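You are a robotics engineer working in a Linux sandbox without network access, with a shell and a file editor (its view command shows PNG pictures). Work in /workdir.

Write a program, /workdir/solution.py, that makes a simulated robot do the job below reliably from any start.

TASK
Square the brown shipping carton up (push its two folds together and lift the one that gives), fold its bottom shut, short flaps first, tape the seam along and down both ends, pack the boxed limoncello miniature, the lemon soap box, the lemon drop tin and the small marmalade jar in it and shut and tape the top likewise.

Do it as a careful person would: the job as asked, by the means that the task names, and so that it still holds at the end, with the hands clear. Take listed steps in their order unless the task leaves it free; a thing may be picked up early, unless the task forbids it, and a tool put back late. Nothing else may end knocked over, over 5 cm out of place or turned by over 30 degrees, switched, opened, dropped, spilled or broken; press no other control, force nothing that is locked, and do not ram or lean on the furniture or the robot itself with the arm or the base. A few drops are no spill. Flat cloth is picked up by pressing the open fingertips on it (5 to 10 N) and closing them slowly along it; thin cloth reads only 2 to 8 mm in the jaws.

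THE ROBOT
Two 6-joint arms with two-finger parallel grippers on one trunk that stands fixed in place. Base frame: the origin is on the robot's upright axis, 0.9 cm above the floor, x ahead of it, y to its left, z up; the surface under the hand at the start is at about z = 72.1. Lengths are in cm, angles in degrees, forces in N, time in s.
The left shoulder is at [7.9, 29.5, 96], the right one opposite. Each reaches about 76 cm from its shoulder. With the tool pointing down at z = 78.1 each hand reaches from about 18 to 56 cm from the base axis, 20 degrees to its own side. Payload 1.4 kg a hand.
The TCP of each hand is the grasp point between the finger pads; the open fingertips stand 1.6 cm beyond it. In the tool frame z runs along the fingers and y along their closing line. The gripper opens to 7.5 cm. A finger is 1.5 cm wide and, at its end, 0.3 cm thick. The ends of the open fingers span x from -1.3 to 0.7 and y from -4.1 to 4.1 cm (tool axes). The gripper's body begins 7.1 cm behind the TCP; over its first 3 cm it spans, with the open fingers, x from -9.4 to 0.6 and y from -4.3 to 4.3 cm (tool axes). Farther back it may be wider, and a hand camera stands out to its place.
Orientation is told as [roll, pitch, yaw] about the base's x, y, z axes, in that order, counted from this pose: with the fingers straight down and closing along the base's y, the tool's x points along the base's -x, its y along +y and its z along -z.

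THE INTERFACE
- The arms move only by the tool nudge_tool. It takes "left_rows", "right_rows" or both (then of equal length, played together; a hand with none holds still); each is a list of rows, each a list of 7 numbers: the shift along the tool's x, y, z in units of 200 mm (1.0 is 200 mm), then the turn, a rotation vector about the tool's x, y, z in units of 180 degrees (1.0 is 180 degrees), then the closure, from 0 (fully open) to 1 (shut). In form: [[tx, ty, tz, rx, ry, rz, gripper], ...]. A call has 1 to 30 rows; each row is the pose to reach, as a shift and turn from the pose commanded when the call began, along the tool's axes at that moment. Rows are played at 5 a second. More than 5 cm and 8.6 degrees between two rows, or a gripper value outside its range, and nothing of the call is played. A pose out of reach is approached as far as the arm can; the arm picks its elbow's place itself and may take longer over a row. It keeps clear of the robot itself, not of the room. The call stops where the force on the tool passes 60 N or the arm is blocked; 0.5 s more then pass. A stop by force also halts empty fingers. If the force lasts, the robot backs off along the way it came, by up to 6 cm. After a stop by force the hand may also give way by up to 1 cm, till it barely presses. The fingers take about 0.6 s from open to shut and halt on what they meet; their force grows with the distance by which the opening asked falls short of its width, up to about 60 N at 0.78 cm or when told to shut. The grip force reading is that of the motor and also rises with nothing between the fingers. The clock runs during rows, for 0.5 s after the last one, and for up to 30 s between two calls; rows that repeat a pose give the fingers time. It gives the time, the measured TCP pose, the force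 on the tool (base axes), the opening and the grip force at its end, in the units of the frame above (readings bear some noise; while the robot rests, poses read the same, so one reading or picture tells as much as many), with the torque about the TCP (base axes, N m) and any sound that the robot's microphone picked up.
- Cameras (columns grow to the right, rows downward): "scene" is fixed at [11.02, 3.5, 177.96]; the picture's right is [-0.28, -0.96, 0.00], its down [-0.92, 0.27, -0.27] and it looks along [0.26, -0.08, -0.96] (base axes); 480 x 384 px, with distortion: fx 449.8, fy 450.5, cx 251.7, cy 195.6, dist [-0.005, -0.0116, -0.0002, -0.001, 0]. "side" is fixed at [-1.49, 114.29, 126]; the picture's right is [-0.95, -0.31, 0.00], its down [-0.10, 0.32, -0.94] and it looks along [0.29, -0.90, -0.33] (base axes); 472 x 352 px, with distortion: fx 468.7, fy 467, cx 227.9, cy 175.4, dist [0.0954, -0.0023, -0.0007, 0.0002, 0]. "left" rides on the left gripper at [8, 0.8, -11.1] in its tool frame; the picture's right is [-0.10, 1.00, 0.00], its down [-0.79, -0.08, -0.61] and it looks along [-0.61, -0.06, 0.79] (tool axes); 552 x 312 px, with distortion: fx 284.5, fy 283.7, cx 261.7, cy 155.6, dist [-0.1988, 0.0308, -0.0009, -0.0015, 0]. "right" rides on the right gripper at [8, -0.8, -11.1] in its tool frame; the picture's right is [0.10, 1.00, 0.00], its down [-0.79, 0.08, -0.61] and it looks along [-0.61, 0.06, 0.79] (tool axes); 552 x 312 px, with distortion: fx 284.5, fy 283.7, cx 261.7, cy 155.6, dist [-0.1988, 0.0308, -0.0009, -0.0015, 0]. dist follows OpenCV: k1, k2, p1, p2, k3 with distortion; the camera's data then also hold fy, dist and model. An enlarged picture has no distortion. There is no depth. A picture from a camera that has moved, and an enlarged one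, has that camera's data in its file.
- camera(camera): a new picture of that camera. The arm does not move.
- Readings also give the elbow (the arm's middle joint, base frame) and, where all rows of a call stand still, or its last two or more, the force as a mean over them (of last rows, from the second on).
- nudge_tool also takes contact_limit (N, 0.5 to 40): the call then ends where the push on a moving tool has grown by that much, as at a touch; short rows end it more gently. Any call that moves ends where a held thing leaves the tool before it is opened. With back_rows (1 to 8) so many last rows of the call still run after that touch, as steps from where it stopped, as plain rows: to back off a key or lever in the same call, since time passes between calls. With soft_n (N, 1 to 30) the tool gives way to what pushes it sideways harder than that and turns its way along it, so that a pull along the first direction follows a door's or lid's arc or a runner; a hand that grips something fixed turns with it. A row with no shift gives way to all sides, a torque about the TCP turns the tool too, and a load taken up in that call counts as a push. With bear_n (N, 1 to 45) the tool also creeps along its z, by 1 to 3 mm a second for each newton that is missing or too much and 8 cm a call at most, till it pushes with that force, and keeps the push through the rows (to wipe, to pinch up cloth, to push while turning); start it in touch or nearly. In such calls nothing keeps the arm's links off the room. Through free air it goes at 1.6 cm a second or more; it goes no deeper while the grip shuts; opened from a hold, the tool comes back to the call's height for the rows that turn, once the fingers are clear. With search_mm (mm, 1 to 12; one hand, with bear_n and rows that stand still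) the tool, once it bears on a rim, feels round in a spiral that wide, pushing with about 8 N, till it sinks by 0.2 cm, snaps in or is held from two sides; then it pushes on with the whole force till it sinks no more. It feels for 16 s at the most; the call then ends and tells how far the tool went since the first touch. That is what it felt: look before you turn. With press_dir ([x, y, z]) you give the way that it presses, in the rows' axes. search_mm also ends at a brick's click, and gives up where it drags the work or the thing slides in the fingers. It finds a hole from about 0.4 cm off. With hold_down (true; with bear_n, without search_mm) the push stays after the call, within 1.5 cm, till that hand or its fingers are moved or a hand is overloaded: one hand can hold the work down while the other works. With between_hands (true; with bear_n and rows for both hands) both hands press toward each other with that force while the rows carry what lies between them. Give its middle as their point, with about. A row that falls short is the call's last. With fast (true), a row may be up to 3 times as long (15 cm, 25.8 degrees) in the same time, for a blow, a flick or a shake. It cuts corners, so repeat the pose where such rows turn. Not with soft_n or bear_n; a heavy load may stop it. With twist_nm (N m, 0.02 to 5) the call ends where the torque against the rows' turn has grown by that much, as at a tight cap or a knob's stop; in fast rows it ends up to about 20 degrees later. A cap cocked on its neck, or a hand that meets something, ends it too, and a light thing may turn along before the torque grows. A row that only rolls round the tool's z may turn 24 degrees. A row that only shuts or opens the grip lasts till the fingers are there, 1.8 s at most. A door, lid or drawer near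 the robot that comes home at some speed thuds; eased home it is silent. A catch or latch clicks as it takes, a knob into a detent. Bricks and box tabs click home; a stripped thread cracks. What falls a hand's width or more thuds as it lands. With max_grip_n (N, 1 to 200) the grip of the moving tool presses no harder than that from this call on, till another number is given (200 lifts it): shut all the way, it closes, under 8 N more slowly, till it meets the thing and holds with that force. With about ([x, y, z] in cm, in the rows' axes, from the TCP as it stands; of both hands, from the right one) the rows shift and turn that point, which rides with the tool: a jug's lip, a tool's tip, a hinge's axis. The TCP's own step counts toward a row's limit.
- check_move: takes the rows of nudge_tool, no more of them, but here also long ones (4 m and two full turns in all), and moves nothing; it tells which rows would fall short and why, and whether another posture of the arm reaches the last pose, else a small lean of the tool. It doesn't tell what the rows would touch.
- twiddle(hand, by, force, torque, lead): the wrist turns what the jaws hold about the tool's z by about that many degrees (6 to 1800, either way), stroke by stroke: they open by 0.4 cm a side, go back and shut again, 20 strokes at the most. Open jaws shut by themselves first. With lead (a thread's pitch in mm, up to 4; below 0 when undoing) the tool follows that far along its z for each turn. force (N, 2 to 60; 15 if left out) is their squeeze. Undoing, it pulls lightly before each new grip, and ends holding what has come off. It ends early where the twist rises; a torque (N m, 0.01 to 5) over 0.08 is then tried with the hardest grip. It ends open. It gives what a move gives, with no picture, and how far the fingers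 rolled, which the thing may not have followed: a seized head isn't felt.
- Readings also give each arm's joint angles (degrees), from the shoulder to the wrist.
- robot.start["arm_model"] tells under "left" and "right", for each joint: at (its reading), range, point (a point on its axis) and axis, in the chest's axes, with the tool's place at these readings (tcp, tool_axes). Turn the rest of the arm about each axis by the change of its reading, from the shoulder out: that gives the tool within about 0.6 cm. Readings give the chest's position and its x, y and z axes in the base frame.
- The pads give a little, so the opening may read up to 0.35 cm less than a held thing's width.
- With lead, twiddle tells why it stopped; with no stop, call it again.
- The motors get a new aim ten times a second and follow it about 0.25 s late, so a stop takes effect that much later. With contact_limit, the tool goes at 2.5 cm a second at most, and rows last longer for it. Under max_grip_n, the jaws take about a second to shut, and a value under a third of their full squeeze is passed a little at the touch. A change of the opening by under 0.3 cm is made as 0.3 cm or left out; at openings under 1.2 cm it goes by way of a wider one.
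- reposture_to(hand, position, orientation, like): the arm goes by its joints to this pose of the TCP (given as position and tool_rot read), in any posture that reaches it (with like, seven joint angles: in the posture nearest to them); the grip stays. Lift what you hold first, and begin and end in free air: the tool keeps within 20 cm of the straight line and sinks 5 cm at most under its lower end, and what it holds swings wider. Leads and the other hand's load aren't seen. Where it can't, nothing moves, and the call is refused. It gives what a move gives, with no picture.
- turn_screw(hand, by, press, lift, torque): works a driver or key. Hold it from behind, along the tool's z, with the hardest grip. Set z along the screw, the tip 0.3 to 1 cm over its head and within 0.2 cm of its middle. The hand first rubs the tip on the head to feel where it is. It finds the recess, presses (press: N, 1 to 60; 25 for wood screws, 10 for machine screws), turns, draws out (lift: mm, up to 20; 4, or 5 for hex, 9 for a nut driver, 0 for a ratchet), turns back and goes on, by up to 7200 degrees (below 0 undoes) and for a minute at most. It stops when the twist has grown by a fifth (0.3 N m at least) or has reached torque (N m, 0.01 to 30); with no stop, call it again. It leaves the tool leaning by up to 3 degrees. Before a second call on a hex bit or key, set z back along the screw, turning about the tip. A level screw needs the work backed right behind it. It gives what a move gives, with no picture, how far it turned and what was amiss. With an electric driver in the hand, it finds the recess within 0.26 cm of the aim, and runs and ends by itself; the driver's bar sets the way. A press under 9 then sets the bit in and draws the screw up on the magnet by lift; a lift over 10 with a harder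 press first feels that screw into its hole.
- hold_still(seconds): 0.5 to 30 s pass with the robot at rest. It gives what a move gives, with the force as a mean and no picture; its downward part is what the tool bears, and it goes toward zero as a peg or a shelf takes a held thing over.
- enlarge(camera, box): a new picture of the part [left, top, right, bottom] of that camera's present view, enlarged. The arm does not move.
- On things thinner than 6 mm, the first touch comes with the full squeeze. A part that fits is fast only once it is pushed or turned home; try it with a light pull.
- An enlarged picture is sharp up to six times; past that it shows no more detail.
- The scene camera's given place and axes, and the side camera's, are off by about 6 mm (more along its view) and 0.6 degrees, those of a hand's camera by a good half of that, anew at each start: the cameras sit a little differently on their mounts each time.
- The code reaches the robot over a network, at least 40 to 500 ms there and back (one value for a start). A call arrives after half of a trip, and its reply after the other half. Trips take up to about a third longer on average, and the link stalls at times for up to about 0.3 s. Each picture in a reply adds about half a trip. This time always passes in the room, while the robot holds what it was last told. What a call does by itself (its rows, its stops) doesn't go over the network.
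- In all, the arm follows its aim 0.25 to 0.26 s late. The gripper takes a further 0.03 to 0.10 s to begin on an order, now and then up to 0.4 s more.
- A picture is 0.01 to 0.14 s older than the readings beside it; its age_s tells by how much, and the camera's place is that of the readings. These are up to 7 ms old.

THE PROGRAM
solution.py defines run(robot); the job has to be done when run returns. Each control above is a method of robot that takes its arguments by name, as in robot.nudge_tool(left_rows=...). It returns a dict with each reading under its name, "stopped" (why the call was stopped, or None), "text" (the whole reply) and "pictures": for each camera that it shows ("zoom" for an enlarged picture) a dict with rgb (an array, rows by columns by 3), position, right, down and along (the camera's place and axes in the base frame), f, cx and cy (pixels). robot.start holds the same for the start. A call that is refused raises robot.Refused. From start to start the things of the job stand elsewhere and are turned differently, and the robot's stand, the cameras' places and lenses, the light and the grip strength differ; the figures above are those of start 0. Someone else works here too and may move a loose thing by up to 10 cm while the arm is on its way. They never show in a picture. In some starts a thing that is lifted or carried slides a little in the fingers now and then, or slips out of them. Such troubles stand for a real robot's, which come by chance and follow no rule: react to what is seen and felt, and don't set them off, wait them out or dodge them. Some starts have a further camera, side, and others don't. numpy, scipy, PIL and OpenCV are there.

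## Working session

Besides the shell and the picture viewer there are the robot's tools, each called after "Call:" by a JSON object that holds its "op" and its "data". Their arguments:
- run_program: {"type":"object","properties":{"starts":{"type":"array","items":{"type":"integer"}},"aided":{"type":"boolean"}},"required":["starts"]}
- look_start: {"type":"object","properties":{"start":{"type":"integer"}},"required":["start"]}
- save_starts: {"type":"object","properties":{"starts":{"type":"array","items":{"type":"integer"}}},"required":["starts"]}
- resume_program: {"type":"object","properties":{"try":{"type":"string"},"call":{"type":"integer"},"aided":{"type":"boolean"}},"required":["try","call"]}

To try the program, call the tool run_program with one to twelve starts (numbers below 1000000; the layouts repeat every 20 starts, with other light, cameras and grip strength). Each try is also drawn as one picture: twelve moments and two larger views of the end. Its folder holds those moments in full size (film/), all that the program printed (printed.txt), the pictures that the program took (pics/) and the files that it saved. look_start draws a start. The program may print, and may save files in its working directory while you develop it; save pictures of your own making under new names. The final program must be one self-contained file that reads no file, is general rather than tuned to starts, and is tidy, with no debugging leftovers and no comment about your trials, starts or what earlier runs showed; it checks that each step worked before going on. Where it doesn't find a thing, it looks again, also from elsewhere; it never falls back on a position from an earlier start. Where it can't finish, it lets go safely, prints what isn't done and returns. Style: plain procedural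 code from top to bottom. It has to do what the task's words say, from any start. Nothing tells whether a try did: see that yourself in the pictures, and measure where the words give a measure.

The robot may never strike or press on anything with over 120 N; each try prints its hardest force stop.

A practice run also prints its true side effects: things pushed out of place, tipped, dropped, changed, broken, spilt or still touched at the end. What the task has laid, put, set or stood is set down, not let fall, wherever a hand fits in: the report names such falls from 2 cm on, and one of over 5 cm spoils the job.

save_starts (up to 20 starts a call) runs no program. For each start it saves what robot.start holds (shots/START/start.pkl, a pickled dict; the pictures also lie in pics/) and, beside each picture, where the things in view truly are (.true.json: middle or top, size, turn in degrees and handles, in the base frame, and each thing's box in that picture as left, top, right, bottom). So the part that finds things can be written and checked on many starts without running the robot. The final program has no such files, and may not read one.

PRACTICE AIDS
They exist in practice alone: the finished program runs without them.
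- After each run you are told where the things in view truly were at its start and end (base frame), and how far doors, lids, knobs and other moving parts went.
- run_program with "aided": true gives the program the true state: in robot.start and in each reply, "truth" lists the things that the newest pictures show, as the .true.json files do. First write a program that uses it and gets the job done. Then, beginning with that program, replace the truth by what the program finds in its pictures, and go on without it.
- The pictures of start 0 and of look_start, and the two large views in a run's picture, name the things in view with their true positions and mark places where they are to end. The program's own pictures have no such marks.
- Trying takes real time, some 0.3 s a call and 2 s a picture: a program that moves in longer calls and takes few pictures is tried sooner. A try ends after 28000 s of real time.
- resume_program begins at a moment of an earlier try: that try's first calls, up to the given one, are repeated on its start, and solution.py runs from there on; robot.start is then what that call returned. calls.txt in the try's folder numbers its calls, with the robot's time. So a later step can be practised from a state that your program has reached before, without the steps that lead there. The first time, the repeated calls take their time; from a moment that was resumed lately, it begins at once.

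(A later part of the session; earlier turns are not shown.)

```bash
cd /workdir && cat src/base.py src/dev.py
```

```text
import itertools
import math

import cv2
import numpy as np
from scipy import ndimage, optimize
from scipy.spatial.transform import Rotation

HANDS = ('left', 'right')
SIDE = {'left': 1.0, 'right': -1.0}
FEET = {hand: np.array([6, 30 * SIDE[hand], 96]) for hand in HANDS}
UP = np.array([0.0, 0.0, 1.0])
FINGERS_DOWN = np.diag([-1.0, 1.0, -1.0])
FULL_GAP, BENCH_HEIGHT = 7.5, 72.6
S = {}


class Failed(Exception):
    """A step could not be done."""


class Slipped(Failed):
    """What a hand held has left it."""


# ---------------------------------------------------------------- poses

def vec(*a):
    return np.array(a, float)


def unit(v):
    v = np.asarray(v, float)
    return v / (np.linalg.norm(v) + 1e-12)


def rot(axis, degrees):
    return cv2.Rodrigues(unit(axis) * math.radians(degrees))[0]


def rotvec(R):
    return np.degrees(Rotation.from_matrix(R).as_rotvec())


def from_rotvec(v):
    return cv2.Rodrigues(np.radians(np.asarray(v, float)))[0]


def pose(p=(0, 0, 0), R=np.eye(3)):
    """A 4 x 4 pose, or a stack of them."""
    T = np.zeros(np.broadcast_shapes(np.shape(p)[:-1], np.shape(R)[:-2]) + (4, 4))
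    T[..., :3, :3], T[..., :3, 3], T[..., 3, 3] = R, p, 1
    return T


def inv(T):
    return pose(-T[:3, :3].T @ T[:3, 3], T[:3, :3].T)


def at(T, p):
    return np.asarray(p, float) @ T[:3, :3].T + T[:3, 3]


def shifted(T, d):
    return pose(T[:3, 3] + d, T[:3, :3])


def turned(T, point, axis, degrees):
    R = rot(axis, degrees)
    return pose(point + R @ (T[:3, 3] - point), R @ T[:3, :3])


def axes(z, x):
    """Rotation whose z is given and whose x is as near as possible to the given one."""
    z = unit(z)
    x = unit(np.asarray(x, float) - z * np.dot(x, z))
    return np.column_stack([x, np.cross(z, x), z])


def down(yaw=0.0):
    return rot(UP, yaw) @ FINGERS_DOWN


def heading(v):
    return math.degrees(math.atan2(v[1], v[0]))


def toward(degrees):
    return vec(math.cos(math.radians(degrees)), math.sin(math.radians(degrees)), 0)


def wrap(a, period=360.0):
    return (a + period / 2) % period - period / 2


def between(A, B, t):
    return pose(A[:3, 3] * (1 - t) + B[:3, 3] * t, A[:3, :3] @ from_rotvec(t * rotvec(A[:3, :3].T @ B[:3, :3])))


def apart(A, B):
    return np.linalg.norm(A[:3, 3] - B[:3, 3]), np.linalg.norm(rotvec(A[:3, :3].T @ B[:3, :3]))


# ---------------------------------------------------------------- the arms

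JOINT_RANGE = np.array([[-148, 173], [-88, 118], [24, 175], [-88, 88], [2, 178], [-118, 118]], float)
UPPER_ARM, FOREARM, ELBOW_OFFSET, WRIST_LINK = 26.4, 25.22, 13.76, 7.4
JOINT_STIFFNESS = vec(80, 80, 80, 10, 10, 10)
MOST_LAG, MOST_GIVE = vec(4, 4, 4, 12, 12, 8), 25
TIP = vec(0.5, 0, 1.6)
SAG = vec(0, 2.5, 0.3, 4.5, 3, 0)
WRIST_IN_TOOL = vec(-4.4, 0, -16.63)


def solve_arm(hand, T):
    """Joint angles, the least room to a joint's end (degrees) and points of the arm, for one tool pose or many."""
    side, foot = SIDE[hand], FEET[hand]
    x, y, z = T[..., :3, 0], T[..., :3, 1], T[..., :3, 2]
    wrist = T[..., :3, 3] + T[..., :3, :3] @ WRIST_IN_TOOL
    azimuth = np.arctan2(wrist[..., 1] - foot[1], wrist[..., 0] - foot[0])
    out = np.stack([np.cos(azimuth), np.sin(azimuth), 0 * azimuth], -1)
    across = np.stack([-out[..., 1], out[..., 0], out[..., 2]], -1)

    def way(angle):
        return out * np.sin(angle)[..., None] + UP * np.cos(angle)[..., None]

    lean = np.arcsin(np.clip((z * across).sum(-1), -1, 1))
    pitch = np.arctan2((z * out).sum(-1), z[..., 2]) % (2 * math.pi)
    shoulder = foot + 2 * out
    bend = wrist - WRIST_LINK * way(pitch)
    r, h = ((bend - shoulder) * out).sum(-1), bend[..., 2] - foot[2]
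    span = np.hypot(r, h)
    knee = np.arccos(np.clip((span ** 2 - UPPER_ARM ** 2 - FOREARM ** 2) / (2 * UPPER_ARM * FOREARM), -1, 1))
    lift = np.arctan2(r, h) - np.arctan2(FOREARM * np.sin(knee), UPPER_ARM + FOREARM * np.cos(knee))
    back = way(pitch + math.pi / 2)
    roll = np.arctan2((back * y).sum(-1), (back * x).sum(-1))
    knee = knee + math.radians(ELBOW_OFFSET)
    q = np.degrees(np.stack([-side * azimuth, lift, knee, pitch - lift - knee, math.pi / 2 + side * lean, side * roll], -1))
    ends = JOINT_RANGE + np.abs(S['offsets'][hand])[:, None] * (1, -1)
    room = np.minimum(np.minimum(q - ends[:, 0], ends[:, 1] - q).min(-1), 6 * (UPPER_ARM + FOREARM - span))
    elbow = shoulder + UPPER_ARM * way(lift)
    crook = elbow + 6 * way(lift + knee - math.pi / 2) + 3 * way(lift + knee)
    return q, room, np.stack([shoulder, elbow, crook, bend, bend - 5.5 * back, wrist - 6 * back, wrist], -2)


ARM_CHAIN = np.array([(1 - t) * np.eye(7)[a] + t * np.eye(7)[b] for a, b, ts in (
    (0, 1, (0.4, 0.6, 0.8, 1)), (2, 3, (0, 0.2, 0.4, 0.6, 0.8, 1)), (4, 5, (0.3, 1)), (5, 6, (1,))) for t in ts])
ARM_RADII = vec(3.8, 3.8, 4, 4.8, 4.2, 3.6, 3.4, 3.4, 3.6, 4.2, 3, 3.7, 3.5)
PLATE = (pose((4, 0, 82.2)), vec(12, 42, 3.3))


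FINGER = np.array([(0.45, 1.4, 0.2), (0.3, 0, 0.3), (-1, 0, 0.3), (-1.8, -0.9, 0.4), (0.1, -1.8, 0.55), (-2.6, -1.8, 0.55), (-0.1, -2.8, 0.7),
                   (-3.6, -2.8, 0.7), (-0.3, -3.8, 0.9), (-2.3, -3.8, 0.9), (-4.6, -3.8, 0.9), (-6.3, -5, 1), (-0.5, -6, 1.2), (-3, -6, 1.2),
                   (-5.6, -6, 1.2), (-8.2, -6.2, 1.2)])
PALM = 2 * len(FINGER)


def hand_balls(hand, opening):
    """Balls (tool frame, with radius) that cover the hand: the fingers from their tips on, then from PALM on the rest."""
    balls = [(x, s * (opening / 2 + 0.8 * r), z, r) for x, z, r in FINGER for s in (1, -1)]
    balls += [(x, y, -7.8, 1.2) for x in (-0.5, -4.4, -8.3) for y in (-3.4, 0, 3.4)]
    balls += [(-4.4, 0, -10.5, 3.1), (-4.4, 0, -13.5, 3.1), (-8, 0, -9.8, 1.6)]
    balls += [(x, 0.8 * SIDE[hand], -12.4, r) for x, r in ((1, 0.9), (3.5, 0.9), (6, 0.9), (9, 2.0))]
    return np.array(balls)


def arm_balls(hand, T, opening, held=None):
    """Room to the joints' ends, and middles and radii of balls that cover hand, load and arm."""
    _, room, points = solve_arm(hand, T)
    local = hand_balls(hand, opening)
    if held is not None:
        local = np.vstack([local, held])
    middles = local[:, :3] @ np.swapaxes(T[..., :3, :3], -1, -2) + T[..., None, :3, 3]
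    return room, np.concatenate([middles, ARM_CHAIN @ points], -2), np.r_[local[:, 3], ARM_RADII]


def box_distance(points, box):
    """How far points are outside a box (pose, half sizes); inside it, below zero."""
    T = np.asarray(box[0], points.dtype)[..., None, :3, :]
    x, y, z = (points[..., k] - T[..., k, 3] for k in range(3))
    a, b, c = (np.abs(x * T[..., 0, k] + y * T[..., 1, k] + z * T[..., 2, k]) - float(box[1][k]) for k in range(3))
    return np.sqrt(np.maximum(a, 0) ** 2 + np.maximum(b, 0) ** 2 + np.maximum(c, 0) ** 2) + np.minimum(np.maximum(np.maximum(a, b), c), 0)


def tool_pose(hand, q):
    """The tool pose at these joint angles, for one set or many."""
    side = SIDE[hand]
    q = np.radians(q)[..., None]
    out = np.cos(q[..., 0, :]) * vec(1, 0, 0) - side * np.sin(q[..., 0, :]) * vec(0, 1, 0)
    across = np.cross(UP, out)
    upper, fore, link = [out * np.sin(a) + UP * np.cos(a) for a in (
        q[..., 1, :], q[..., 1:3, :].sum(-2) - math.radians(ELBOW_OFFSET), q[..., 1:4, :].sum(-2))]
    wrist = FEET[hand] + 2 * out + UPPER_ARM * upper + FOREARM * fore + WRIST_LINK * link
    z = link * np.sin(q[..., 4, :]) - side * across * np.cos(q[..., 4, :])
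    back = np.cross(across, link)
    x = back * np.cos(q[..., 5, :]) - side * np.cross(z, back) * np.sin(q[..., 5, :])
    R = np.stack([x, np.cross(z, x), z], -1)
    return pose(wrist - R @ WRIST_IN_TOOL, R)


def eased(hand, T):
    """The poses, with the fingers tilted away from the shoulder as far as it takes to reach them with room to spare."""
    out = (T[..., :3, 3] - FEET[hand]) * vec(1, 1, 0)
    axis = np.cross(out, UP) / np.linalg.norm(out, axis=-1, keepdims=True)
    for _ in range(5):
        tilt = np.clip(0.5 * (9 - solve_arm(hand, T)[1]), 0, 6)[..., None] * axis
        T = pose(T[..., :3, 3], Rotation.from_rotvec(tilt.reshape(-1, 3), degrees=True).as_matrix().reshape(T[..., :3, :3].shape) @ T[..., :3, :3])
    return T


def jacobian(hand, q, point):
    """How far a point of the tool moves (m) for a radian of each joint."""
    T = tool_pose(hand, q[..., None, :] + np.eye(7, 6) * math.degrees(1e-3))
    places = T[..., :3, :3] @ point + T[..., :3, 3]
    return (places[..., :6, :] - places[..., 6:, :]) * 10


def corrected(hand, T, sense=1):
    """The true pose for one that the motors read; with sense -1, the reverse."""
    q = solve_arm(hand, T)[0]
    return tool_pose(hand, q + sense * (S['offsets'][hand] - SAG * jacobian(hand, q, vec(-3, 0, -10))[..., 2]))


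def within_range(hand, q):
    return tool_pose(hand, np.clip(q, *(JOINT_RANGE + (np.abs(S['offsets'][hand]) + 2)[:, None] * (1, -1)).T))


def off_plate(hand, T):
    _, middles, radii = arm_balls(hand, T, S['gap'][hand])
    return (box_distance(middles, PLATE) - radii).min(-1) >= 1.8


def reachable(hand, T):
    return solve_arm(hand, T)[1].min() >= 1 and off_plate(hand, T).all()


def within_reach(hand, path):
    """The nearest poses that the arm can take."""
    T = np.array(path)
    for _ in range(7):
        T[:, 2, 3] += 0.5 * ~off_plate(hand, T)
        T = within_range(hand, solve_arm(hand, T)[0])
    if np.abs(T - path).max() > 4 or not reachable(hand, T):
        print('   unreachable', *[(fm(T[:3, 3]), fm(solve_arm(hand, T)[0], 0), '%.0f' % solve_arm(hand, T)[1]) for T in path if not reachable(hand, T)][-1:])  #dev
        raise Failed('the %s hand cannot reach where it should go' % hand)
    return T


def pressing(hand, T, *pushes):
    """The aim under which the soft arm, held at T, exerts these (force, point of the tool) pairs, or as much of them as it can."""
    if not reachable(hand, T):
        return T
    q = solve_arm(hand, T)[0]
    give = np.degrees(sum(jacobian(hand, q, point) @ push for push, point in pushes) / JOINT_STIFFNESS)
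    aims = (within_range(hand, q + share * give) for share in np.linspace(1, 0.1, 10) * MOST_GIVE / max(MOST_GIVE, *np.abs(give)))
    return next((aim for aim in aims if reachable(hand, aim)), T)


def note(reply):
    """Keeps the readings of a reply."""
    if 'left_position' in reply:
        S['reading'] = reply
    S['heard'] = S.get('heard', '') + str(reply.get('heard') or '')
    return reply


def read_pose(hand):
    r = S['reading']
    turn = Rotation.from_euler('xyz', r[hand + '_tool_rot'], degrees=True).as_matrix()
    return pose(r[hand + '_position'], turn @ FINGERS_DOWN)


def measured(hand):
    return corrected(hand, read_pose(hand))


def gap(hand):
    return S['reading'][hand + '_finger_gap']


def force(hand):
    return np.array(S['reading'][hand + '_force'], float)


def play(paths, gaps=None, **options):
    """Plays tool poses (base frame, five a second)."""
    count = max(len(p) for p in paths.values())
    gaps = gaps or {}
    paths = {hand: within_reach(hand, path) for hand, path in paths.items()}
    for first in range(0, count, 30):
        rows = {}
        for hand, path in paths.items():
            start = inv(S['sent'][hand])
            wanted = np.broadcast_to(gaps.get(hand, S['gap'][hand]), count)
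            rows[hand + '_rows'] = []
            for i in range(first, min(first + 30, count)):
                T = path[min(i, len(path) - 1)]
                S['sent'][hand] = corrected(hand, T, -1)
                step = start @ S['sent'][hand]
                rows[hand + '_rows'].append([float(v) for v in (*step[:3, 3] / 20, *rotvec(step[:3, :3]) / 180,
                                                                np.clip(1 - wanted[i] / FULL_GAP, 0, 1))])
            S['aim'][hand], S['gap'][hand] = T, float(wanted[i])
        reply = note(S['robot'].nudge_tool(**rows, **options))
        if 'out of reach' in reply['text']:
            raise Failed('a hand fell short')
        if reply['stopped']:
            for hand in paths:
                S['aim'][hand], S['sent'][hand] = measured(hand), read_pose(hand)
            if 'left the tool' not in reply['text']:
                raise Failed('a hand met something')
            if any(S['held'][hand] is not None for hand in paths):
                raise Slipped('a thing slipped out of the fingers')
            return move(4, 20, wait=2, **{hand: path[-1] for hand, path in paths.items()})


def move(speed=15.0, turn_speed=40.0, gaps=None, wait=0, options=None, **goals):
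    """Takes one hand or both together along straight lines through the given poses."""
    goals = {hand: g if isinstance(g, list) else [g] for hand, g in goals.items()}
    paths = {hand: [] for hand in goals}
    last = {hand: S['aim'][hand] for hand in goals}
    for k in range(max(len(g) for g in goals.values())):
        ends = {hand: g[min(k, len(g) - 1)] for hand, g in goals.items()}
        lengths = [apart(last[hand], ends[hand]) for hand in goals]
        n = max(1, *(math.ceil(max(d * 5 / speed, a * 5 / turn_speed) - 1e-6) for d, a in lengths))
        for hand in goals:
            paths[hand] += [between(last[hand], ends[hand], (i + 1) / n) for i in range(n)]
        last = ends
    for hand in goals:
        paths[hand] += [last[hand]] * wait
    play(paths, gaps, **(options or {}))


def follow(speed=6.0, **paths):
    """Goes through the poses one by one, each time aiming ahead by as much as the soft joints last fell short."""
    lag = {hand: np.zeros(6) for hand in paths}
    for step in zip(*paths.values()):
        move(speed, **{hand: within_range(hand, solve_arm(hand, T)[0] + lag[hand]) for hand, T in zip(paths, step)})
        for hand in paths:
            lag[hand] = np.clip(solve_arm(hand, S['aim'][hand])[0] - solve_arm(hand, measured(hand))[0], -MOST_LAG, MOST_LAG)


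def grip(wait=3, options=None, **gaps):
    play({hand: [S['aim'][hand]] * wait for hand in gaps}, gaps, **(options or {}))


def begin(robot):
    S.clear()
    S['robot'] = robot
    note(robot.start)
    S['offsets'] = {hand: np.zeros(6) for hand in HANDS}
    S['mounts'] = {camera: np.eye(4) for camera in HANDS + ('scene',)}
    S['sent'] = {hand: read_pose(hand) for hand in HANDS}
    S['aim'] = {hand: measured(hand) for hand in HANDS}
    S['gap'] = {hand: FULL_GAP for hand in HANDS}
    S['held'] = {hand: None for hand in HANDS}
    S['things'], S['poses'], S['sizes'], S['folds'], S['table'] = {}, {}, {}, {}, BENCH_HEIGHT

# ---------------------------------------------------------------- development aids
import pickle, time, os
np.set_printoptions(precision=2, suppress=True, linewidth=200)
TRUTH = {}


class Spy:
    def __init__(self, robot):
        self.r = robot; self.start = robot.start; self.Refused = robot.Refused; self.n = 0; self.log = []
        self.keep(robot.start)
    def keep(self, reply):
        for t in reply.get('truth') or []:
            TRUTH[t['name'].replace('brown shipping ', '')] = dict(t, call=self.n)
    def __getattr__(self, name):
        def call(**k):
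            self.n += 1
            reply = getattr(self.r, name)(**k)
            self.keep(reply)
            if 'left_position' in reply and 'aim' in S:
                self.log.append((self.n, {k: v for k, v in reply.items() if k not in ('pictures', 'text')}, dict(S['aim'])))
                if len(self.log) % 5 == 0 or 'out of reach' in reply['text']: pickle.dump(self.log, open('log.pkl', 'wb'))
            if name in ('nudge_tool', 'hold_still', 'reposture_to'):
                extra = [l for l in reply['text'].split('\n') if not l.startswith(('stops so far', 'clock', 'left_', 'right_', 'chest', 'left joints', 'right joints', 'heard: rip'))]
                if extra: print('   [%d]' % self.n, ' | '.join(extra))
            return reply
        return call


def show(tag, *hands):
    for h in hands or HANDS:
        M, A = measured(h), S['aim'][h]
        print('[%d] %s %s' % (S['robot'].n, tag, h[0]), fm(M[:3, 3]), 'err', fm(M[:3, 3] - A[:3, 3]), 'rot', fm(rotvec(M[:3, :3] @ A[:3, :3].T), 0), 'F', fm(force(h), 0), 'gap', gap(h))


def raw_project(c, P):
    d = np.asarray(P, float) - c['position']
    z = d @ c['along']
    return vec(c['cx'] + c['f'] * (d @ c['right']) / z, c['cy'] + c['f'] * (d @ c['down']) / z), z


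def peek(cam, centre, radius):
    c = S['cams'][cam]
    (u, v), z = raw_project(c, centre)
    h, w = c['shape']
    a = min(c['f'] * radius / z, w / 2); b = a * h / w
    u = np.clip(u, a, w - a); v = np.clip(v, b, h - b)
    return S['robot'].enlarge(camera=cam, box=[int(u - a), int(v - b), int(u + a), int(v + b)])['pictures']['zoom']


def tstate(tag='', gun=False):
    n = S['robot'].n
    out = []
    for k, t in TRUTH.items():
        if t['call'] != n: continue
        if k == 'carton' or (gun and k == 'blue tape gun'): out.append('%s %s yaw %g tilt %s' % (k, fm(t['centre']), t.get('yaw'), t.get('tilt')))
        elif 'now' in t and abs(t['now']) > 1.0 and k not in ('carton back wall',): out.append('%s=%g' % (''.join(w[0] if i else w[:2] for i, w in enumerate(k.split()[1:3])), t['now']))
    print('[%d] %s truth:' % (n, tag), '; '.join(out))


def checkpoint(name):
    note(S['robot'].hold_still(seconds=0.5))
    pickle.dump(({k: v for k, v in S.items() if k not in ('robot', 'whole')}, TRUTH, S['robot'].n), open('ck_%s.pkl' % name, 'wb'))
    print('CHECKPOINT', name, 'call', S['robot'].n, 'clock', S['reading']['clock'])


def dev_begin(robot, state=None):
    spy = Spy(robot)
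    if state and robot.start['clock'] > 0:
        import base64, zlib
        s, t, n = pickle.loads(zlib.decompress(base64.b64decode(state)))
        S.clear(); S.update(s); TRUTH.update(t); spy.n = n; S['robot'] = spy
        note(robot.start)
    else:
        begin(spy)
        S['cams'] = {k: dict({a: b for a, b in p.items() if a != 'rgb'}, shape=p['rgb'].shape[:2]) for k, p in robot.start['pictures'].items()}
    return spy


def carton0():
    t = TRUTH['carton']
    return pose([t['centre'][0], t['centre'][1], t['foot_top_z'][0]], rot(UP, t['yaw']))


def tip(p, R, off=(0, 0, 1.6)):
    return pose(np.asarray(p, float) - R @ np.asarray(off, float), R)


def chk(hand, Ts):
    r = [solve_arm(hand, T) for T in (Ts if isinstance(Ts, list) else [Ts])]
    k = int(np.argmin([a[1] for a in r]))
    if r[k][1] < 3: print('!! reach', hand, k, r[k][0], round(r[k][1], 1))
    return Ts


def fm(v, n=1):
    return '(' + ' '.join('%.*f' % (n, a) for a in np.ravel(v)) + ')'


def lean(d, t):
    return unit(d) * math.sin(math.radians(t)) - UP * math.cos(math.radians(t))





def gun0():
    t = TRUTH['blue tape gun']
    return pose([t['centre'][0], t['centre'][1], t['foot_top_z'][0]], rot(UP, t['yaw'])) @ pose((3.8, 0.93, 0))


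def true_carton(tag=None):
    """(K, angle, folds) from the newest truth."""
    if not TRUTH: return
    n = max(t['call'] for k, t in TRUTH.items() if k.startswith('carton ') and 'now' in t)
    seen = {k: t for k, t in TRUTH.items() if t['call'] == n and k.startswith('carton') and 'centre' in t and 'leaflet' not in k}
    folds = {tuple(k.split()[1:3]): t['now'] for k, t in TRUTH.items() if k.endswith('flap')}
    key = lambda k: 'front' if k == 'carton' else k.split()[1] if k.endswith('wall') else tuple(k.split()[1:3])
    def res(x):
        P = panels(pose(x[:3], from_rotvec(x[3:6])), x[6], folds); r = []
        for k, t in seen.items():
            r += list(P[key(k)][0][:3, 3] - t['centre'])
            if k.endswith('flap'): r += list(8 * (P[key(k)][0][:3, 0] * ENDS[key(k)[1]] - t['axis']))
            if k.endswith('wall'): r += [x[6] - (180 - t['now'] if 'back' in k else t['now'])]
        return np.array(r)
    c = np.mean([t['centre'] for t in seen.values()], 0); best = None
    for R in Rotation.create_group('O'):
        s = optimize.least_squares(res, np.r_[c, np.degrees(R.as_rotvec()), 60], max_nfev=40)
        if best is None or s.cost < best.cost: best = s
        if best.cost < 0.3: break
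    x = best.x; K = pose(x[:3], from_rotvec(x[3:6]))
    if 'carton' not in S: S['things']['carton'] = list(panels(K, x[6], folds).values())
    if tag is not None:
        print('[%d] %s carton' % (S['robot'].n, tag), fm(x[:3]), 'e az %.0f z %.2f' % (heading(K[:3, 0]), K[2, 0]), 'fz %.2f nz %.2f' % (K[2, 1], K[2, 2]), 'ang %.1f' % x[6], 'cost %.2f' % best.cost if best.cost > .3 else '',
              ' '.join('%s%s=%.0f' % (key(k)[0][0], key(k)[1][0], t['now']) for k, t in seen.items() if k.endswith('flap') and abs(t['now']) > 1))
    return K, x[6], folds


def shot(centre=None, radius=24, cam='side'):
    if centre is None: centre = np.mean([b[0][:3, 3] for b in S['things']['carton']], 0)
    if TRUTH and S.get('verbose', 0) > 1: peek(cam if cam in S['cams'] else 'scene', centre, radius)


def true_things():
    S['table'] = TRUTH['carton']['foot_top_z'][0] if 'carton' in TRUTH else TRUTH['carton left wall']['centre'][2] - 0.8
    for k, t in TRUTH.items():
        if 'size' in t and 'centre' in t and k != 'carton': S['things'][k] = [(pose(t['centre'], rot(UP, t['yaw'])), np.array(t['size']) / 2)]
    S['verbose'] = True


def dbg(tag, hand, spot=TIP, C=np.eye(4), end='\n'):
    print(tag, hand[0], fm(at(inv(C) @ measured(hand), spot), 2 if tag else 1) + fm(force(hand), 0), end=end)


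def dbg_choice(hand, path, settings):
    if S.get('verbose', 0) > 2:
        room, free = clearance(hand, path, **settings)
        print('   choose', hand[0], 'free %.1f@%d room %.0f' % (free.min(), free.argmin(), room.min()), 'z', fm(path[-1, :3, 2], 2), 'q', fm(solve_arm(hand, path[-1])[0], 0))


def fl():
    return ' '.join('%s%s=%.0f' % (k.split()[1][0], k.split()[2][0], t['now']) for k, t in sorted(TRUTH.items()) if k.endswith('flap') and abs(t['now']) > 2 and t['call'] >= S['robot'].n - 1)


def inspect(hand, target, normal, far=(18, 30)):
    q = np.random.default_rng(0).uniform((-60, -30, 25, -80, 10, -110), (85, 90, 160, 80, 170, 110), (400000, 6))
    T = tool_pose(hand, q)
    sight = target - T[:, :3, 3] - T[:, :3, :3] @ vec(8, 0, -11.1)
    d = np.linalg.norm(sight, axis=1)
    good = ((T[:, :3, :3] @ unit((-0.42, 0, 0.9)) * sight).sum(1) > 0.985 * d) & (d > far[0]) & (d < far[1])
    T, m = T[good], -(sight @ normal / d)[good]
    m[clearance(hand, T)[1] < 3.5] = -9
    travel(hand, T[np.argmax(m)], 7.5); look(hand)


def limit(hand, T, opening, boxes):
    _, m, r = arm_balls(hand, T, opening)
    d = {k: box_distance(m, b) - r for k, b in boxes.items()}
    return ' '.join('%s:%d=%.1f' % (k if isinstance(k, str) else k[0] + k[1][0].upper(), d[k].argmin() - PALM, d[k].min()) for k in sorted(d, key=lambda k: d[k].min())[:3])


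TRUE_NAME = {'limoncello': 'boxed limoncello miniature', 'soap box': 'lemon soap box', 'tin': 'lemon drop tin', 'jar': 'small marmalade jar'}


def true_good(name, say=False):
    if not TRUTH: return
    t = TRUTH[TRUE_NAME[name]]
    G = pose(vec(*t['centre'][:2], t['foot_top_z'][0]) + S.get('bias', 0), rot(UP, t['yaw']))
    if say: print('   true', name, fm(G[:3, 3]), 'in carton', fm(at(inv(S['carton']), G[:3, 3])), 'tilt', t['tilt'], 'age', S['robot'].n - t['call'])
    return G


def slim(view):
    return {k: (v.astype(np.uint8) if k == 'rgb' else v) for k, v in view.items() if k not in ('warmth', 'light')}


def keep_sight(views, *args):
    pickle.dump(([slim(v) for v in views], args, {k: v for k, v in S.items() if k not in ('robot', 'whole', 'reading')}, TRUTH, S['robot'].n), open('sight_%04d.pkl' % S['robot'].n, 'wb'))


def keep_close(view, name, before, score, G):
    pickle.dump((slim(view), name, before, TRUTH, S['table']), open('close_%04d.pkl' % S['robot'].n, 'wb'))
    print('   close', name, '%.2f' % score, fm(G[:2, 3] - before[:2, 3]), '%.0f' % apart(G, before)[1])


def dbg_sight(flaps, share, wide):
    import sys
    line = '[%d] %s: %s a%.0f %s sh%.2f%s' % (S['robot'].n, S.pop('did', sys._getframe(2).f_code.co_name), fm(carton_place(), 0), S['angle'], fm([S['folds'][f] for f in flaps], 0) if flaps else '', share, ' WIDE' * int(wide > 0.4))
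    if TRUTH:
        K, angle, folds = true_carton(); S.setdefault('bias', S['carton'][:3, 3] - K[:3, 3]); d, a = apart(shifted(K, S['bias']), S['carton'])
        line += ' | a%.0f %s' % (angle, ' '.join('%s%s=%.0f' % (f[0][0], f[1][0], v) for f, v in sorted(folds.items()) if f in flaps or abs(v - S['folds'].get(f, 0)) > 3)) + (' OFF %.1f %.0f' % (d, a)) * int(d > 1 or a > 3)
    print(line)
```

```bash
cd /workdir && cat src/plan.py src/see.py
```

```text
# ---------------------------------------------------------------- the carton's shape

LENGTH, WIDTH, HEIGHT, BOARD, FLAP = 22.0, 15.0, 10.1, 0.35, 7.55
WALLS = ('front', 'right', 'back', 'left')
ENDS = {'bottom': -1, 'top': 1}


def panels(K, angle=90.0, folds=None):
    """Boxes (pose, half sizes) of walls and flaps. K is the carton's middle: x along the long walls, y to its top."""
    half = WIDTH / 2 * vec(math.cos(math.radians(angle)), 0, math.sin(math.radians(angle)))
    corners = [vec(x * LENGTH / 2, 0, 0) + s * half for x, s in ((-1, -1), (1, -1), (1, 1), (-1, 1))]
    boxes = {}
    for i, wall in enumerate(WALLS):
        a, b = corners[i], corners[(i + 1) % 4]
        span, height = np.linalg.norm(b - a) / 2, HEIGHT / 2 - BOARD * (i % 2)
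        W = K @ pose((a + b) / 2, axes(np.cross(b - a, (0, 1, 0)), b - a)) @ pose((0, 0, -BOARD / 2))
        boxes[wall] = (W, vec(span, height, BOARD / 2))
        for end, s in ENDS.items():
            hinge = W @ pose((0, s * height, 0), rot((s, 0, 0), (folds or {}).get((wall, end), 0.0)))
            boxes[wall, end] = (hinge @ pose((0, s * FLAP / 2, 0)), vec(span - BOARD, FLAP / 2, BOARD / 2))
    return boxes


# ---------------------------------------------------------------- keeping clear

def other(hand):
    return HANDS[hand == 'left']


def ball_distances(a, b):
    return np.sqrt(np.abs((a ** 2).sum(-1)[..., None] + (b ** 2).sum(-1)[..., None, :] - 2 * a @ np.swapaxes(b, -1, -2).copy()))


def clearance(hand, T, opening=None, boxes=None, touching=False, partner=True, handled=()):
    """Room to the joints' ends and distance to all that is known, for a stack of tool poses; fingers may meet handled boxes."""
    room, middles, radii = arm_balls(hand, T, S['gap'][hand] if opening is None else opening, S['held'][hand])
    if boxes is None:
        boxes = [box for thing in S['things'].values() for box in thing]
    middles = np.moveaxis(np.ascontiguousarray(np.moveaxis(middles, -1, 0), np.float32), 0, -1)
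    free = middles[..., 2] - float(S['table'])
    for box in boxes:
        free = np.minimum(free, box_distance(middles, box))
    if touching:
        free[..., :PALM] = (free[..., :PALM] - radii[:PALM]) * np.repeat(8 / (1.8 - FINGER[:, 1]), 2) + radii[:PALM]
        free[..., :2] = 9
    for box in handled:
        free[..., PALM:] = np.minimum(free[..., PALM:], box_distance(middles[..., PALM:, :], box) + 1)
    free = np.minimum(free, box_distance(middles, PLATE) - 1.5)
    for place in FEET.values():
        foot = box_distance(middles[..., :-len(ARM_RADII), :], (pose(place - 4 * UP), vec(6, 6, 8)))
        free[..., :-len(ARM_RADII)] = np.minimum(free[..., :-len(ARM_RADII)], foot - 1.5)
    if partner is not False:
        mate = other(hand)
        _, theirs, sizes = arm_balls(mate, measured(mate) if partner is True else partner, S['gap'][mate], S['held'][mate])
        free = np.minimum(free, (ball_distances(middles, np.float32(theirs)) - sizes).min(-1) - 3)
    return room, (free - radii).min(-1)


def joint_line(hand, a, b, step=3.5, turn_step=8.0):
    """Tool poses along a straight line between two sets of joint angles."""
    T = tool_pose(hand, np.linspace(a, b, 13))
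    shift = np.linalg.norm(np.diff(T[:, :3, 3], axis=0), axis=1).max()
    turn = np.linalg.norm(rotvec(T[1:, :3, :3] @ np.swapaxes(T[:-1, :3, :3], 1, 2)), axis=1).max()
    return tool_pose(hand, np.linspace(a, b, 2 + int(12 * max(shift / step, turn / turn_step)))[1:])


def route(hand, start, goal, margin=3.0):
    """Tool poses of a clear way between two poses, by up to two stations."""
    ends = np.array([start, goal])
    a, b = solve_arm(hand, ends)[0]
    end_room = clearance(hand, ends)[1] - 0.3

    def clear(p, q):
        T = joint_line(hand, p, q, 2.0, 5.0)
        away = np.linalg.norm(T[:, None, :3, 3] - ends[:, :3, 3], axis=-1)
        return (clearance(hand, T)[1] >= np.minimum(margin, (end_room + 0.2 * away).min(1))).all()

    def length(*way):
        return sum(np.linalg.norm((p - q) * vec(1, 1, 0.7, 0.4, 0.4, 0.25), axis=-1) for p, q in zip(way, way[1:]))

    way = [a, b]
    if not clear(a, b):
        dice = np.random.default_rng(0)
        stations = a + (b - a) * dice.random((900, 1)) + dice.normal(size=(900, 6)) * dice.uniform(4, 35, (900, 1))
        stations = np.clip(stations, JOINT_RANGE[:, 0] + vec(5, 5, 30, 5, 8, 5), JOINT_RANGE[:, 1] - 8)
        T = tool_pose(hand, stations)
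        stations = stations[(clearance(hand, T)[1] > margin) & (np.abs(solve_arm(hand, T)[0] - stations).max(1) < 1)]
        firsts, lasts = [], []
        for q in stations[np.argsort(length(a, stations, b))]:
            first, last = clear(a, q), clear(q, b)
            ways = [[a, q, b]] if first and last else [[a, q, p, b] for p in lasts[:5] if first] + [[a, p, q, b] for p in firsts[:5] if last]
            way = next((w for w in ways if len(w) == 3 or clear(w[1], w[2])), None)
            if way:
                break
            firsts, lasts = firsts + [q] * int(first), lasts + [q] * int(last)
        else:
            if margin < 1:
                raise Failed('no clear way for the %s hand' % hand)
            return route(hand, start, goal, margin - 1.5)
    return [T for p, q in zip(way, way[1:]) for T in joint_line(hand, p, q)]


def travel(hand, goal, opening=None):
    """Takes a hand through free air to a pose."""
    if solve_arm(hand, goal)[1] < -15:
        raise Failed('the %s hand cannot reach where it should go' % hand)
    before = S['gap'][hand]
    S['gap'][hand] = max(before, opening or 0)
    play({hand: route(hand, S['aim'][hand], goal) + [goal]}, {hand: before if opening is None else opening})


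def slanted(azimuths, leans, rolls):
    """All hand rotations with the fingers leaning so far from straight down toward these headings, and so rolled."""
    grid = np.stack(np.meshgrid(azimuths, -np.asarray(leans, float), rolls, indexing='ij'), -1).reshape(-1, 3)
    return Rotation.from_euler('ZYZ', grid, degrees=True).as_matrix() @ FINGERS_DOWN


def placed(points, R, spot=TIP):
    """Tool poses that put a spot of the hand at these points; for a stack of rotations, one row of poses for each."""
    R = R[:, None] if R.ndim == 3 else R
    return pose(np.asarray(points, float) - R @ np.asarray(spot, float), R)


def merits(hand, paths, bonus=0.0, enough=2.5, **settings):
    """How well each of these paths (paths x poses x 4 x 4) keeps clear of things and of the joints' ends."""
    room = solve_arm(hand, paths)[1].min(1)
    able = room > 3
    free = np.full(len(paths), -99.0)
    if able.any():
        free[able] = clearance(hand, paths[able], **settings)[1].min(1)
    least = np.minimum(free, room / 6)
    return np.minimum(least, enough) + 3 * np.minimum(least - 0.5, 0) + 0.05 * np.minimum(free, 6) + 0.01 * np.minimum(room, 30) + bonus


def choose(hand, paths, bonus=0.0, enough=2.5, **settings):
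    """Which of these paths is the best, and its merit."""
    merit = merits(hand, paths, bonus, enough, **settings)
    k = np.argmax(merit)
    dbg_choice(hand, paths[k], settings)  #dev
    return k, merit[k]


def hands_apart(lefts, rights, opening):
    """The least distance between the two arms, for each of the left paths with each of the right; the fingers may come nearer."""
    (_, ours, radii), (_, theirs, _) = arm_balls('left', lefts, opening), arm_balls('right', rights, opening)
    radii, theirs = np.float32(radii - 0.8 * (np.arange(len(radii)) < PALM)), np.float32(theirs)
    return np.array([(ball_distances(balls, theirs) - (radii + radii[:, None])).reshape(len(rights), -1).min(1) for balls in np.float32(ours)])


def choose_pair(paths, bonus, enough=1.5, **settings):
    """The best two paths to be played together, one of each hand's."""
    best = {}
    for hand in HANDS:
        merit = merits(hand, paths[hand], bonus[hand], enough, partner=False, **settings)
        order = np.argsort(-merit)[:max(1, np.sum(merit > merit.max() - 4))]
        order = order[np.unique(np.geomspace(1, len(order), 70).astype(int) - 1)]
        best[hand] = paths[hand][order], merit[order]
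    free = hands_apart(best['left'][0], best['right'][0], settings['opening'])
    total = best['left'][1][:, None] + best['right'][1] + np.minimum(free, 5) + 3 * np.minimum(free - 3.5, 0)
    pair = {hand: best[hand][0][k] for hand, k in zip(HANDS, np.unravel_index(total.argmax(), total.shape))}
    for h in HANDS: dbg_choice(h, pair[h], dict(settings, partner=False))  #dev
    if S.get('verbose', 0) > 1: print('   apart %.1f' % hands_apart(pair['left'][None], pair['right'][None], settings['opening']).min())  #dev
    return pair
# ---------------------------------------------------------------- pictures

def project(view, points, camera=None):
    """Pixels and depths of points."""
    p = at(inv(view['pose'] if camera is None else camera), points)
    depth = np.maximum(p[..., 2], 0.5)
    x, y = np.clip(p[..., 0] / depth, -2.5, 2.5), np.clip(p[..., 1] / depth, -2.5, 2.5)
    k1, k2, p1, p2, k3 = view['dist']
    r = x * x + y * y
    gain = 1 + np.polyval([k3, k2, k1, 0], np.minimum(r, 2.5))
    bent = np.stack([x * gain + 2 * p1 * x * y + p2 * (r + 2 * x * x), y * gain + p1 * (r + 2 * y * y) + 2 * p2 * x * y], -1)
    return bent * view['focal'] + view['centre'], p[..., 2]


def sample(image, pixels, outside=0):
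    pixels = np.asarray(pixels, np.float32)
    grid = pixels.reshape(-1, 1, 2) if pixels.ndim < 3 else pixels
    found = cv2.remap(np.asarray(image, np.float32), grid, None, cv2.INTER_LINEAR, borderValue=(outside,) * 3)
    return found.reshape(pixels.shape[:-1] + image.shape[2:])


CUBE = np.array([(x, y, z) for x in (-1, 1) for y in (-1, 1) for z in (-1, 1)], float)
STAR = np.vstack([np.eye(3), -np.eye(3), CUBE / math.sqrt(3)])
ROBOT_PARTS = (range(0, PALM, 2), range(1, PALM, 2), range(PALM, PALM + 12), range(PALM + 12, PALM + 15), [PALM + 15],
               range(-13, -9), range(-10, -3), range(-4, 0), [-1, PALM + 10])


def paint(mask, view, points):
    """Marks the outline of these points in a mask."""
    pixels, depth = project(view, points)
    if (depth > 2.5).sum() > 2:
        cv2.fillConvexPoly(mask, cv2.convexHull(pixels[depth > 2.5].round().astype(np.int32)), 1)
    return mask


def camera_pose(view):
    carrier = corrected(view['owner'], view['read']) if view['owner'] in HANDS else np.eye(4)
    return carrier @ view['given'] @ S['mounts'][view['owner']]


def view_of(picture, owner):
    """A picture with its camera, its warmth and brightness, and a mask of where the robot shows in it."""
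    rgb = np.asarray(picture['rgb'], np.float32)
    view = {'pose': pose(picture['position'], axes(picture['along'], picture['right'])), 'rgb': rgb,
            'focal': vec(picture['f'], picture.get('fy') or picture['f']), 'centre': vec(picture['cx'], picture['cy']),
            'dist': vec(*picture['dist']) if picture.get('dist') is not None else np.zeros(5)}
    view['owner'] = owner
    if owner in HANDS:
        view['read'] = read_pose(owner)
    view['given'] = inv(view.get('read', np.eye(4))) @ view['pose']
    view['pose'] = camera_pose(view)
    soft = np.log(cv2.GaussianBlur(rgb, (0, 0), 0.6) + 8)
    view['warmth'], view['light'] = soft[..., 0] - soft[..., 2], soft[..., :2].mean(-1)
    view['hidden'] = np.zeros(rgb.shape[:2], np.uint8)
    if owner == 'scene':
        paint(view['hidden'], view, at(PLATE[0], CUBE * (PLATE[1] + 0.5)))
    for hand in HANDS:
        _, middles, radii = arm_balls(hand, measured(hand), gap(hand))
        for part in ROBOT_PARTS[:3] if hand == owner else ROBOT_PARTS:
            grown = radii[part] + (0.45 if hand == owner else 1.0)
            paint(view['hidden'], view, (middles[part, None] + STAR * grown[:, None, None]).reshape(-1, 3))
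    return view


def look(camera='scene', middle=None, radius=26.0):
    """A new view; of the scene camera, enlarged round a point if one is given."""
    if middle is None:
        return view_of(S['robot'].camera(camera=camera)['pictures'][camera], camera)
    whole = S['whole'] = S.get('whole') or look()
    pixel, depth = project(whole, middle)
    size = vec(*whole['rgb'].shape[1::-1])
    half = size * min(0.5, whole['focal'][0] * radius / depth / size.min())
    pixel = np.clip(pixel, half, size - half)
    box = [int(v) for v in np.r_[pixel - half, pixel + half]]
    return view_of(S['robot'].enlarge(camera='scene', box=box)['pictures']['zoom'], 'scene')


MAP_CELL = 0.5
MAP = np.stack(np.meshgrid(np.arange(-5, 105, MAP_CELL), np.arange(-105, 65, MAP_CELL), 0.0, indexing='ij'), -1)[:, :, 0]


def from_above(view, image, height, outside=0):
    """An image of the view laid on the map, as if all that it shows lay at this height."""
    return sample(image, project(view, MAP + UP * height)[0], outside)


def sum_over(image, kernel):
    return cv2.filter2D(np.asarray(image, np.float32), -1, kernel, borderType=cv2.BORDER_CONSTANT)


# ---------------------------------------------------------------- fitting boxes to pictures

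def cast(eye, targets, boxes):
    """For rays from the eye through the targets: the share of the way to the first hit, and the box and face axis hit."""
    share, which, face = np.full(len(targets), np.inf), np.full(len(targets), -1), np.zeros(len(targets), int)
    for i, (T, half) in enumerate(boxes):
        start, way = at(inv(T), eye), (targets - eye) @ T[:3, :3] + 1e-9
        a, b = (-half - start) / way, (half - start) / way
        enter = np.minimum(a, b)
        hit = (enter.max(1) < np.maximum(a, b).min(1)) & (enter.max(1) < share) & (enter.max(1) > 0)
        share[hit], which[hit], face[hit] = enter.max(1)[hit], i, enter.argmax(1)[hit]
    return share, which, face


def edge_marks(view, camera, boxes):
    """Points on the visible edges of card panels: box, own place, normal in the picture and weights of the three cues."""
    which, local, along = [], [], []
    for i, (T, half) in enumerate(boxes):
        for axis in (0, 1):
            steps = np.linspace(0.4 - half[axis], half[axis] - 0.4, int(2.5 * half[axis]))
            for corner in CUBE[CUBE[:, axis] > 0] * half * (1 - np.eye(3)[axis]):
                local.append(corner + np.outer(steps, np.eye(3)[axis]))
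                which += [i] * len(steps)
                along += [T[:3, axis]] * len(steps)
    which, local, along = np.array(which), np.vstack(local), np.array(along)
    points, eye = mark_places(boxes, which, local), camera[:3, 3]
    pixels, depth = project(view, points, camera)
    aside = np.cross(along, points - eye)
    aside *= (0.6 * depth / view['focal'][0] / np.linalg.norm(aside, axis=1))[:, None]
    normal = project(view, points + aside, camera)[0] - pixels
    normal /= np.linalg.norm(normal, axis=1)[:, None] + 1e-9
    (_, box_a, face_a), (_, box_b, face_b) = cast(eye, points - aside, boxes), cast(eye, points + aside, boxes)
    facing = np.array([T[:3, 2] for T, _ in boxes])
    inner = (box_a >= 0) & (box_b >= 0)
    flap = np.array([abs(half[1] - FLAP / 2) < 0.3 for _, half in boxes] + [False])
    cut = (flap[box_a] & (face_a < 2)) * 1.0 - (flap[box_b] & (face_b < 2))
    outline = ((box_b >= 0) * 1.0 - (box_a >= 0)) * np.where(cut == 0, 1, 0.4)
    crease = inner & (face_a == 2) & (face_b == 2) & (np.abs((facing[box_a] * facing[box_b]).sum(1)) < 0.9)
    cues = np.column_stack([outline, 0.6 * cut, crease])
    keep = cues.any(1) & (depth > 3) & (sample(view['hidden'], pixels, 1) == 0) & ((1 - cast(eye, points, boxes)[0]) * depth < 0.05)
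    return which[keep], local[keep], normal[keep], cues[keep]


def mark_places(boxes, which, local):
    T = np.array([box[0] for box in boxes])[which]
    return np.einsum('nij,nj->ni', T[:, :3, :3], local) + T[:, :3, 3]


def edge_scores(view, pixels, normal, cues, reach):
    """How much each place, in half pixels along each mark's normal, looks like its edge (0 to 1)."""
    line = pixels[:, None] + normal[:, None] * np.arange(-reach - 1, reach + 1.1, 0.5)[:, None]
    warmth, light, hidden = sample(view['warmth'], line), sample(view['light'], line), sample(view['hidden'], line, 1) > 0
    warmth, light = (warmth[:, 4:] - warmth[:, :-4]) / 0.12, (light[:, 4:] - light[:, :-4]) / 0.15
    step = np.maximum(cues[:, :1] * warmth + cues[:, 1:2] * light + cues[:, 2:] * np.abs(light), 0)
    return np.where(hidden[:, 4:] | hidden[:, :-4], 0.1, step ** 2 / (1 + step ** 2))


def best_shift(scores, slopes, middle, spread):
    """The change of the unknowns that brings most marks on to edges, by a random search that narrows."""
    dice = np.random.default_rng(0)
    mean, cover, half = middle * 0, np.diag(spread ** 2), scores.shape[1] // 2
    cover *= min(1, (half / 4) ** 2 / np.mean((slopes ** 2) @ spread ** 2))
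    for blur in np.geomspace(half / 5, 1.5, 9):
        table = ndimage.gaussian_filter1d(ndimage.maximum_filter1d(scores, 1 + int(blur), 1), blur / 1.5, 1, mode='constant')
        tries = dice.multivariate_normal(mean, cover, 500)
        place = np.clip(np.round(2 * tries @ slopes.T).astype(int) + half, 0, 2 * half)
        merit = table[np.arange(len(table)), place].mean(1) - 0.004 * (((tries - middle) / spread) ** 2).sum(1)
        elite = tries[np.argsort(-merit)[:50]]
        mean, cover = elite.mean(0), 0.85 * np.atleast_2d(np.cov(elite.T)) + 0.15 * cover
    return mean


def fit_edges(model, guess, spread, views, reaches=(30, 12, 3, 2)):
    """Fits the unknowns of model(x) -> (boxes, cameras); gives them, the share of marks on edges and their information."""
    x, spread = np.array(guess, float), np.array(spread, float)
    for reach in reaches:
        boxes, cameras = model(x)
        marks = [edge_marks(view, camera, boxes) for view, camera in zip(views, cameras)]
        used = [i for i, m in enumerate(marks) if len(m[0]) > 10]
        if not used:
            return x, 0.0, np.diag(spread ** -2)

        def pixels(values):
            boxes, cameras = model(values)
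            return [project(views[i], mark_places(boxes, *marks[i][:2]), cameras[i])[0] for i in used]

        now, normal = pixels(x), np.vstack([marks[i][2] for i in used])
        slopes = np.column_stack([((np.vstack(pixels(x + d)) - np.vstack(now)) * normal).sum(1) for d in np.eye(len(x)) * 0.01]) / 0.01
        scores = np.vstack([edge_scores(views[i], p, *marks[i][2:], reach) for i, p in zip(used, now)])
        if reach > 4:
            x = x + best_shift(scores, slopes, guess - x, spread)
            continue
        sharp = (scores / (1 - scores) + 1e-6) ** 3
        offset = sharp @ np.arange(-reach, reach + 0.1, 0.5) / sharp.sum(1)
        change = 0 * x
        for _ in range(6):
            weight = scores.max(1) ** 2 / (1 + ((offset - slopes @ change) / 0.7) ** 2) ** 2
            information = 0.1 * (slopes.T * weight) @ slopes + np.diag(spread ** -2)
            change = np.linalg.solve(information, 0.1 * slopes.T @ (weight * offset) + (guess - x) / spread ** 2)
        x = x + change
    return x, np.mean((scores.max(1) > 0.4) & (np.abs(offset - slopes @ change) < 1.2)), information
```

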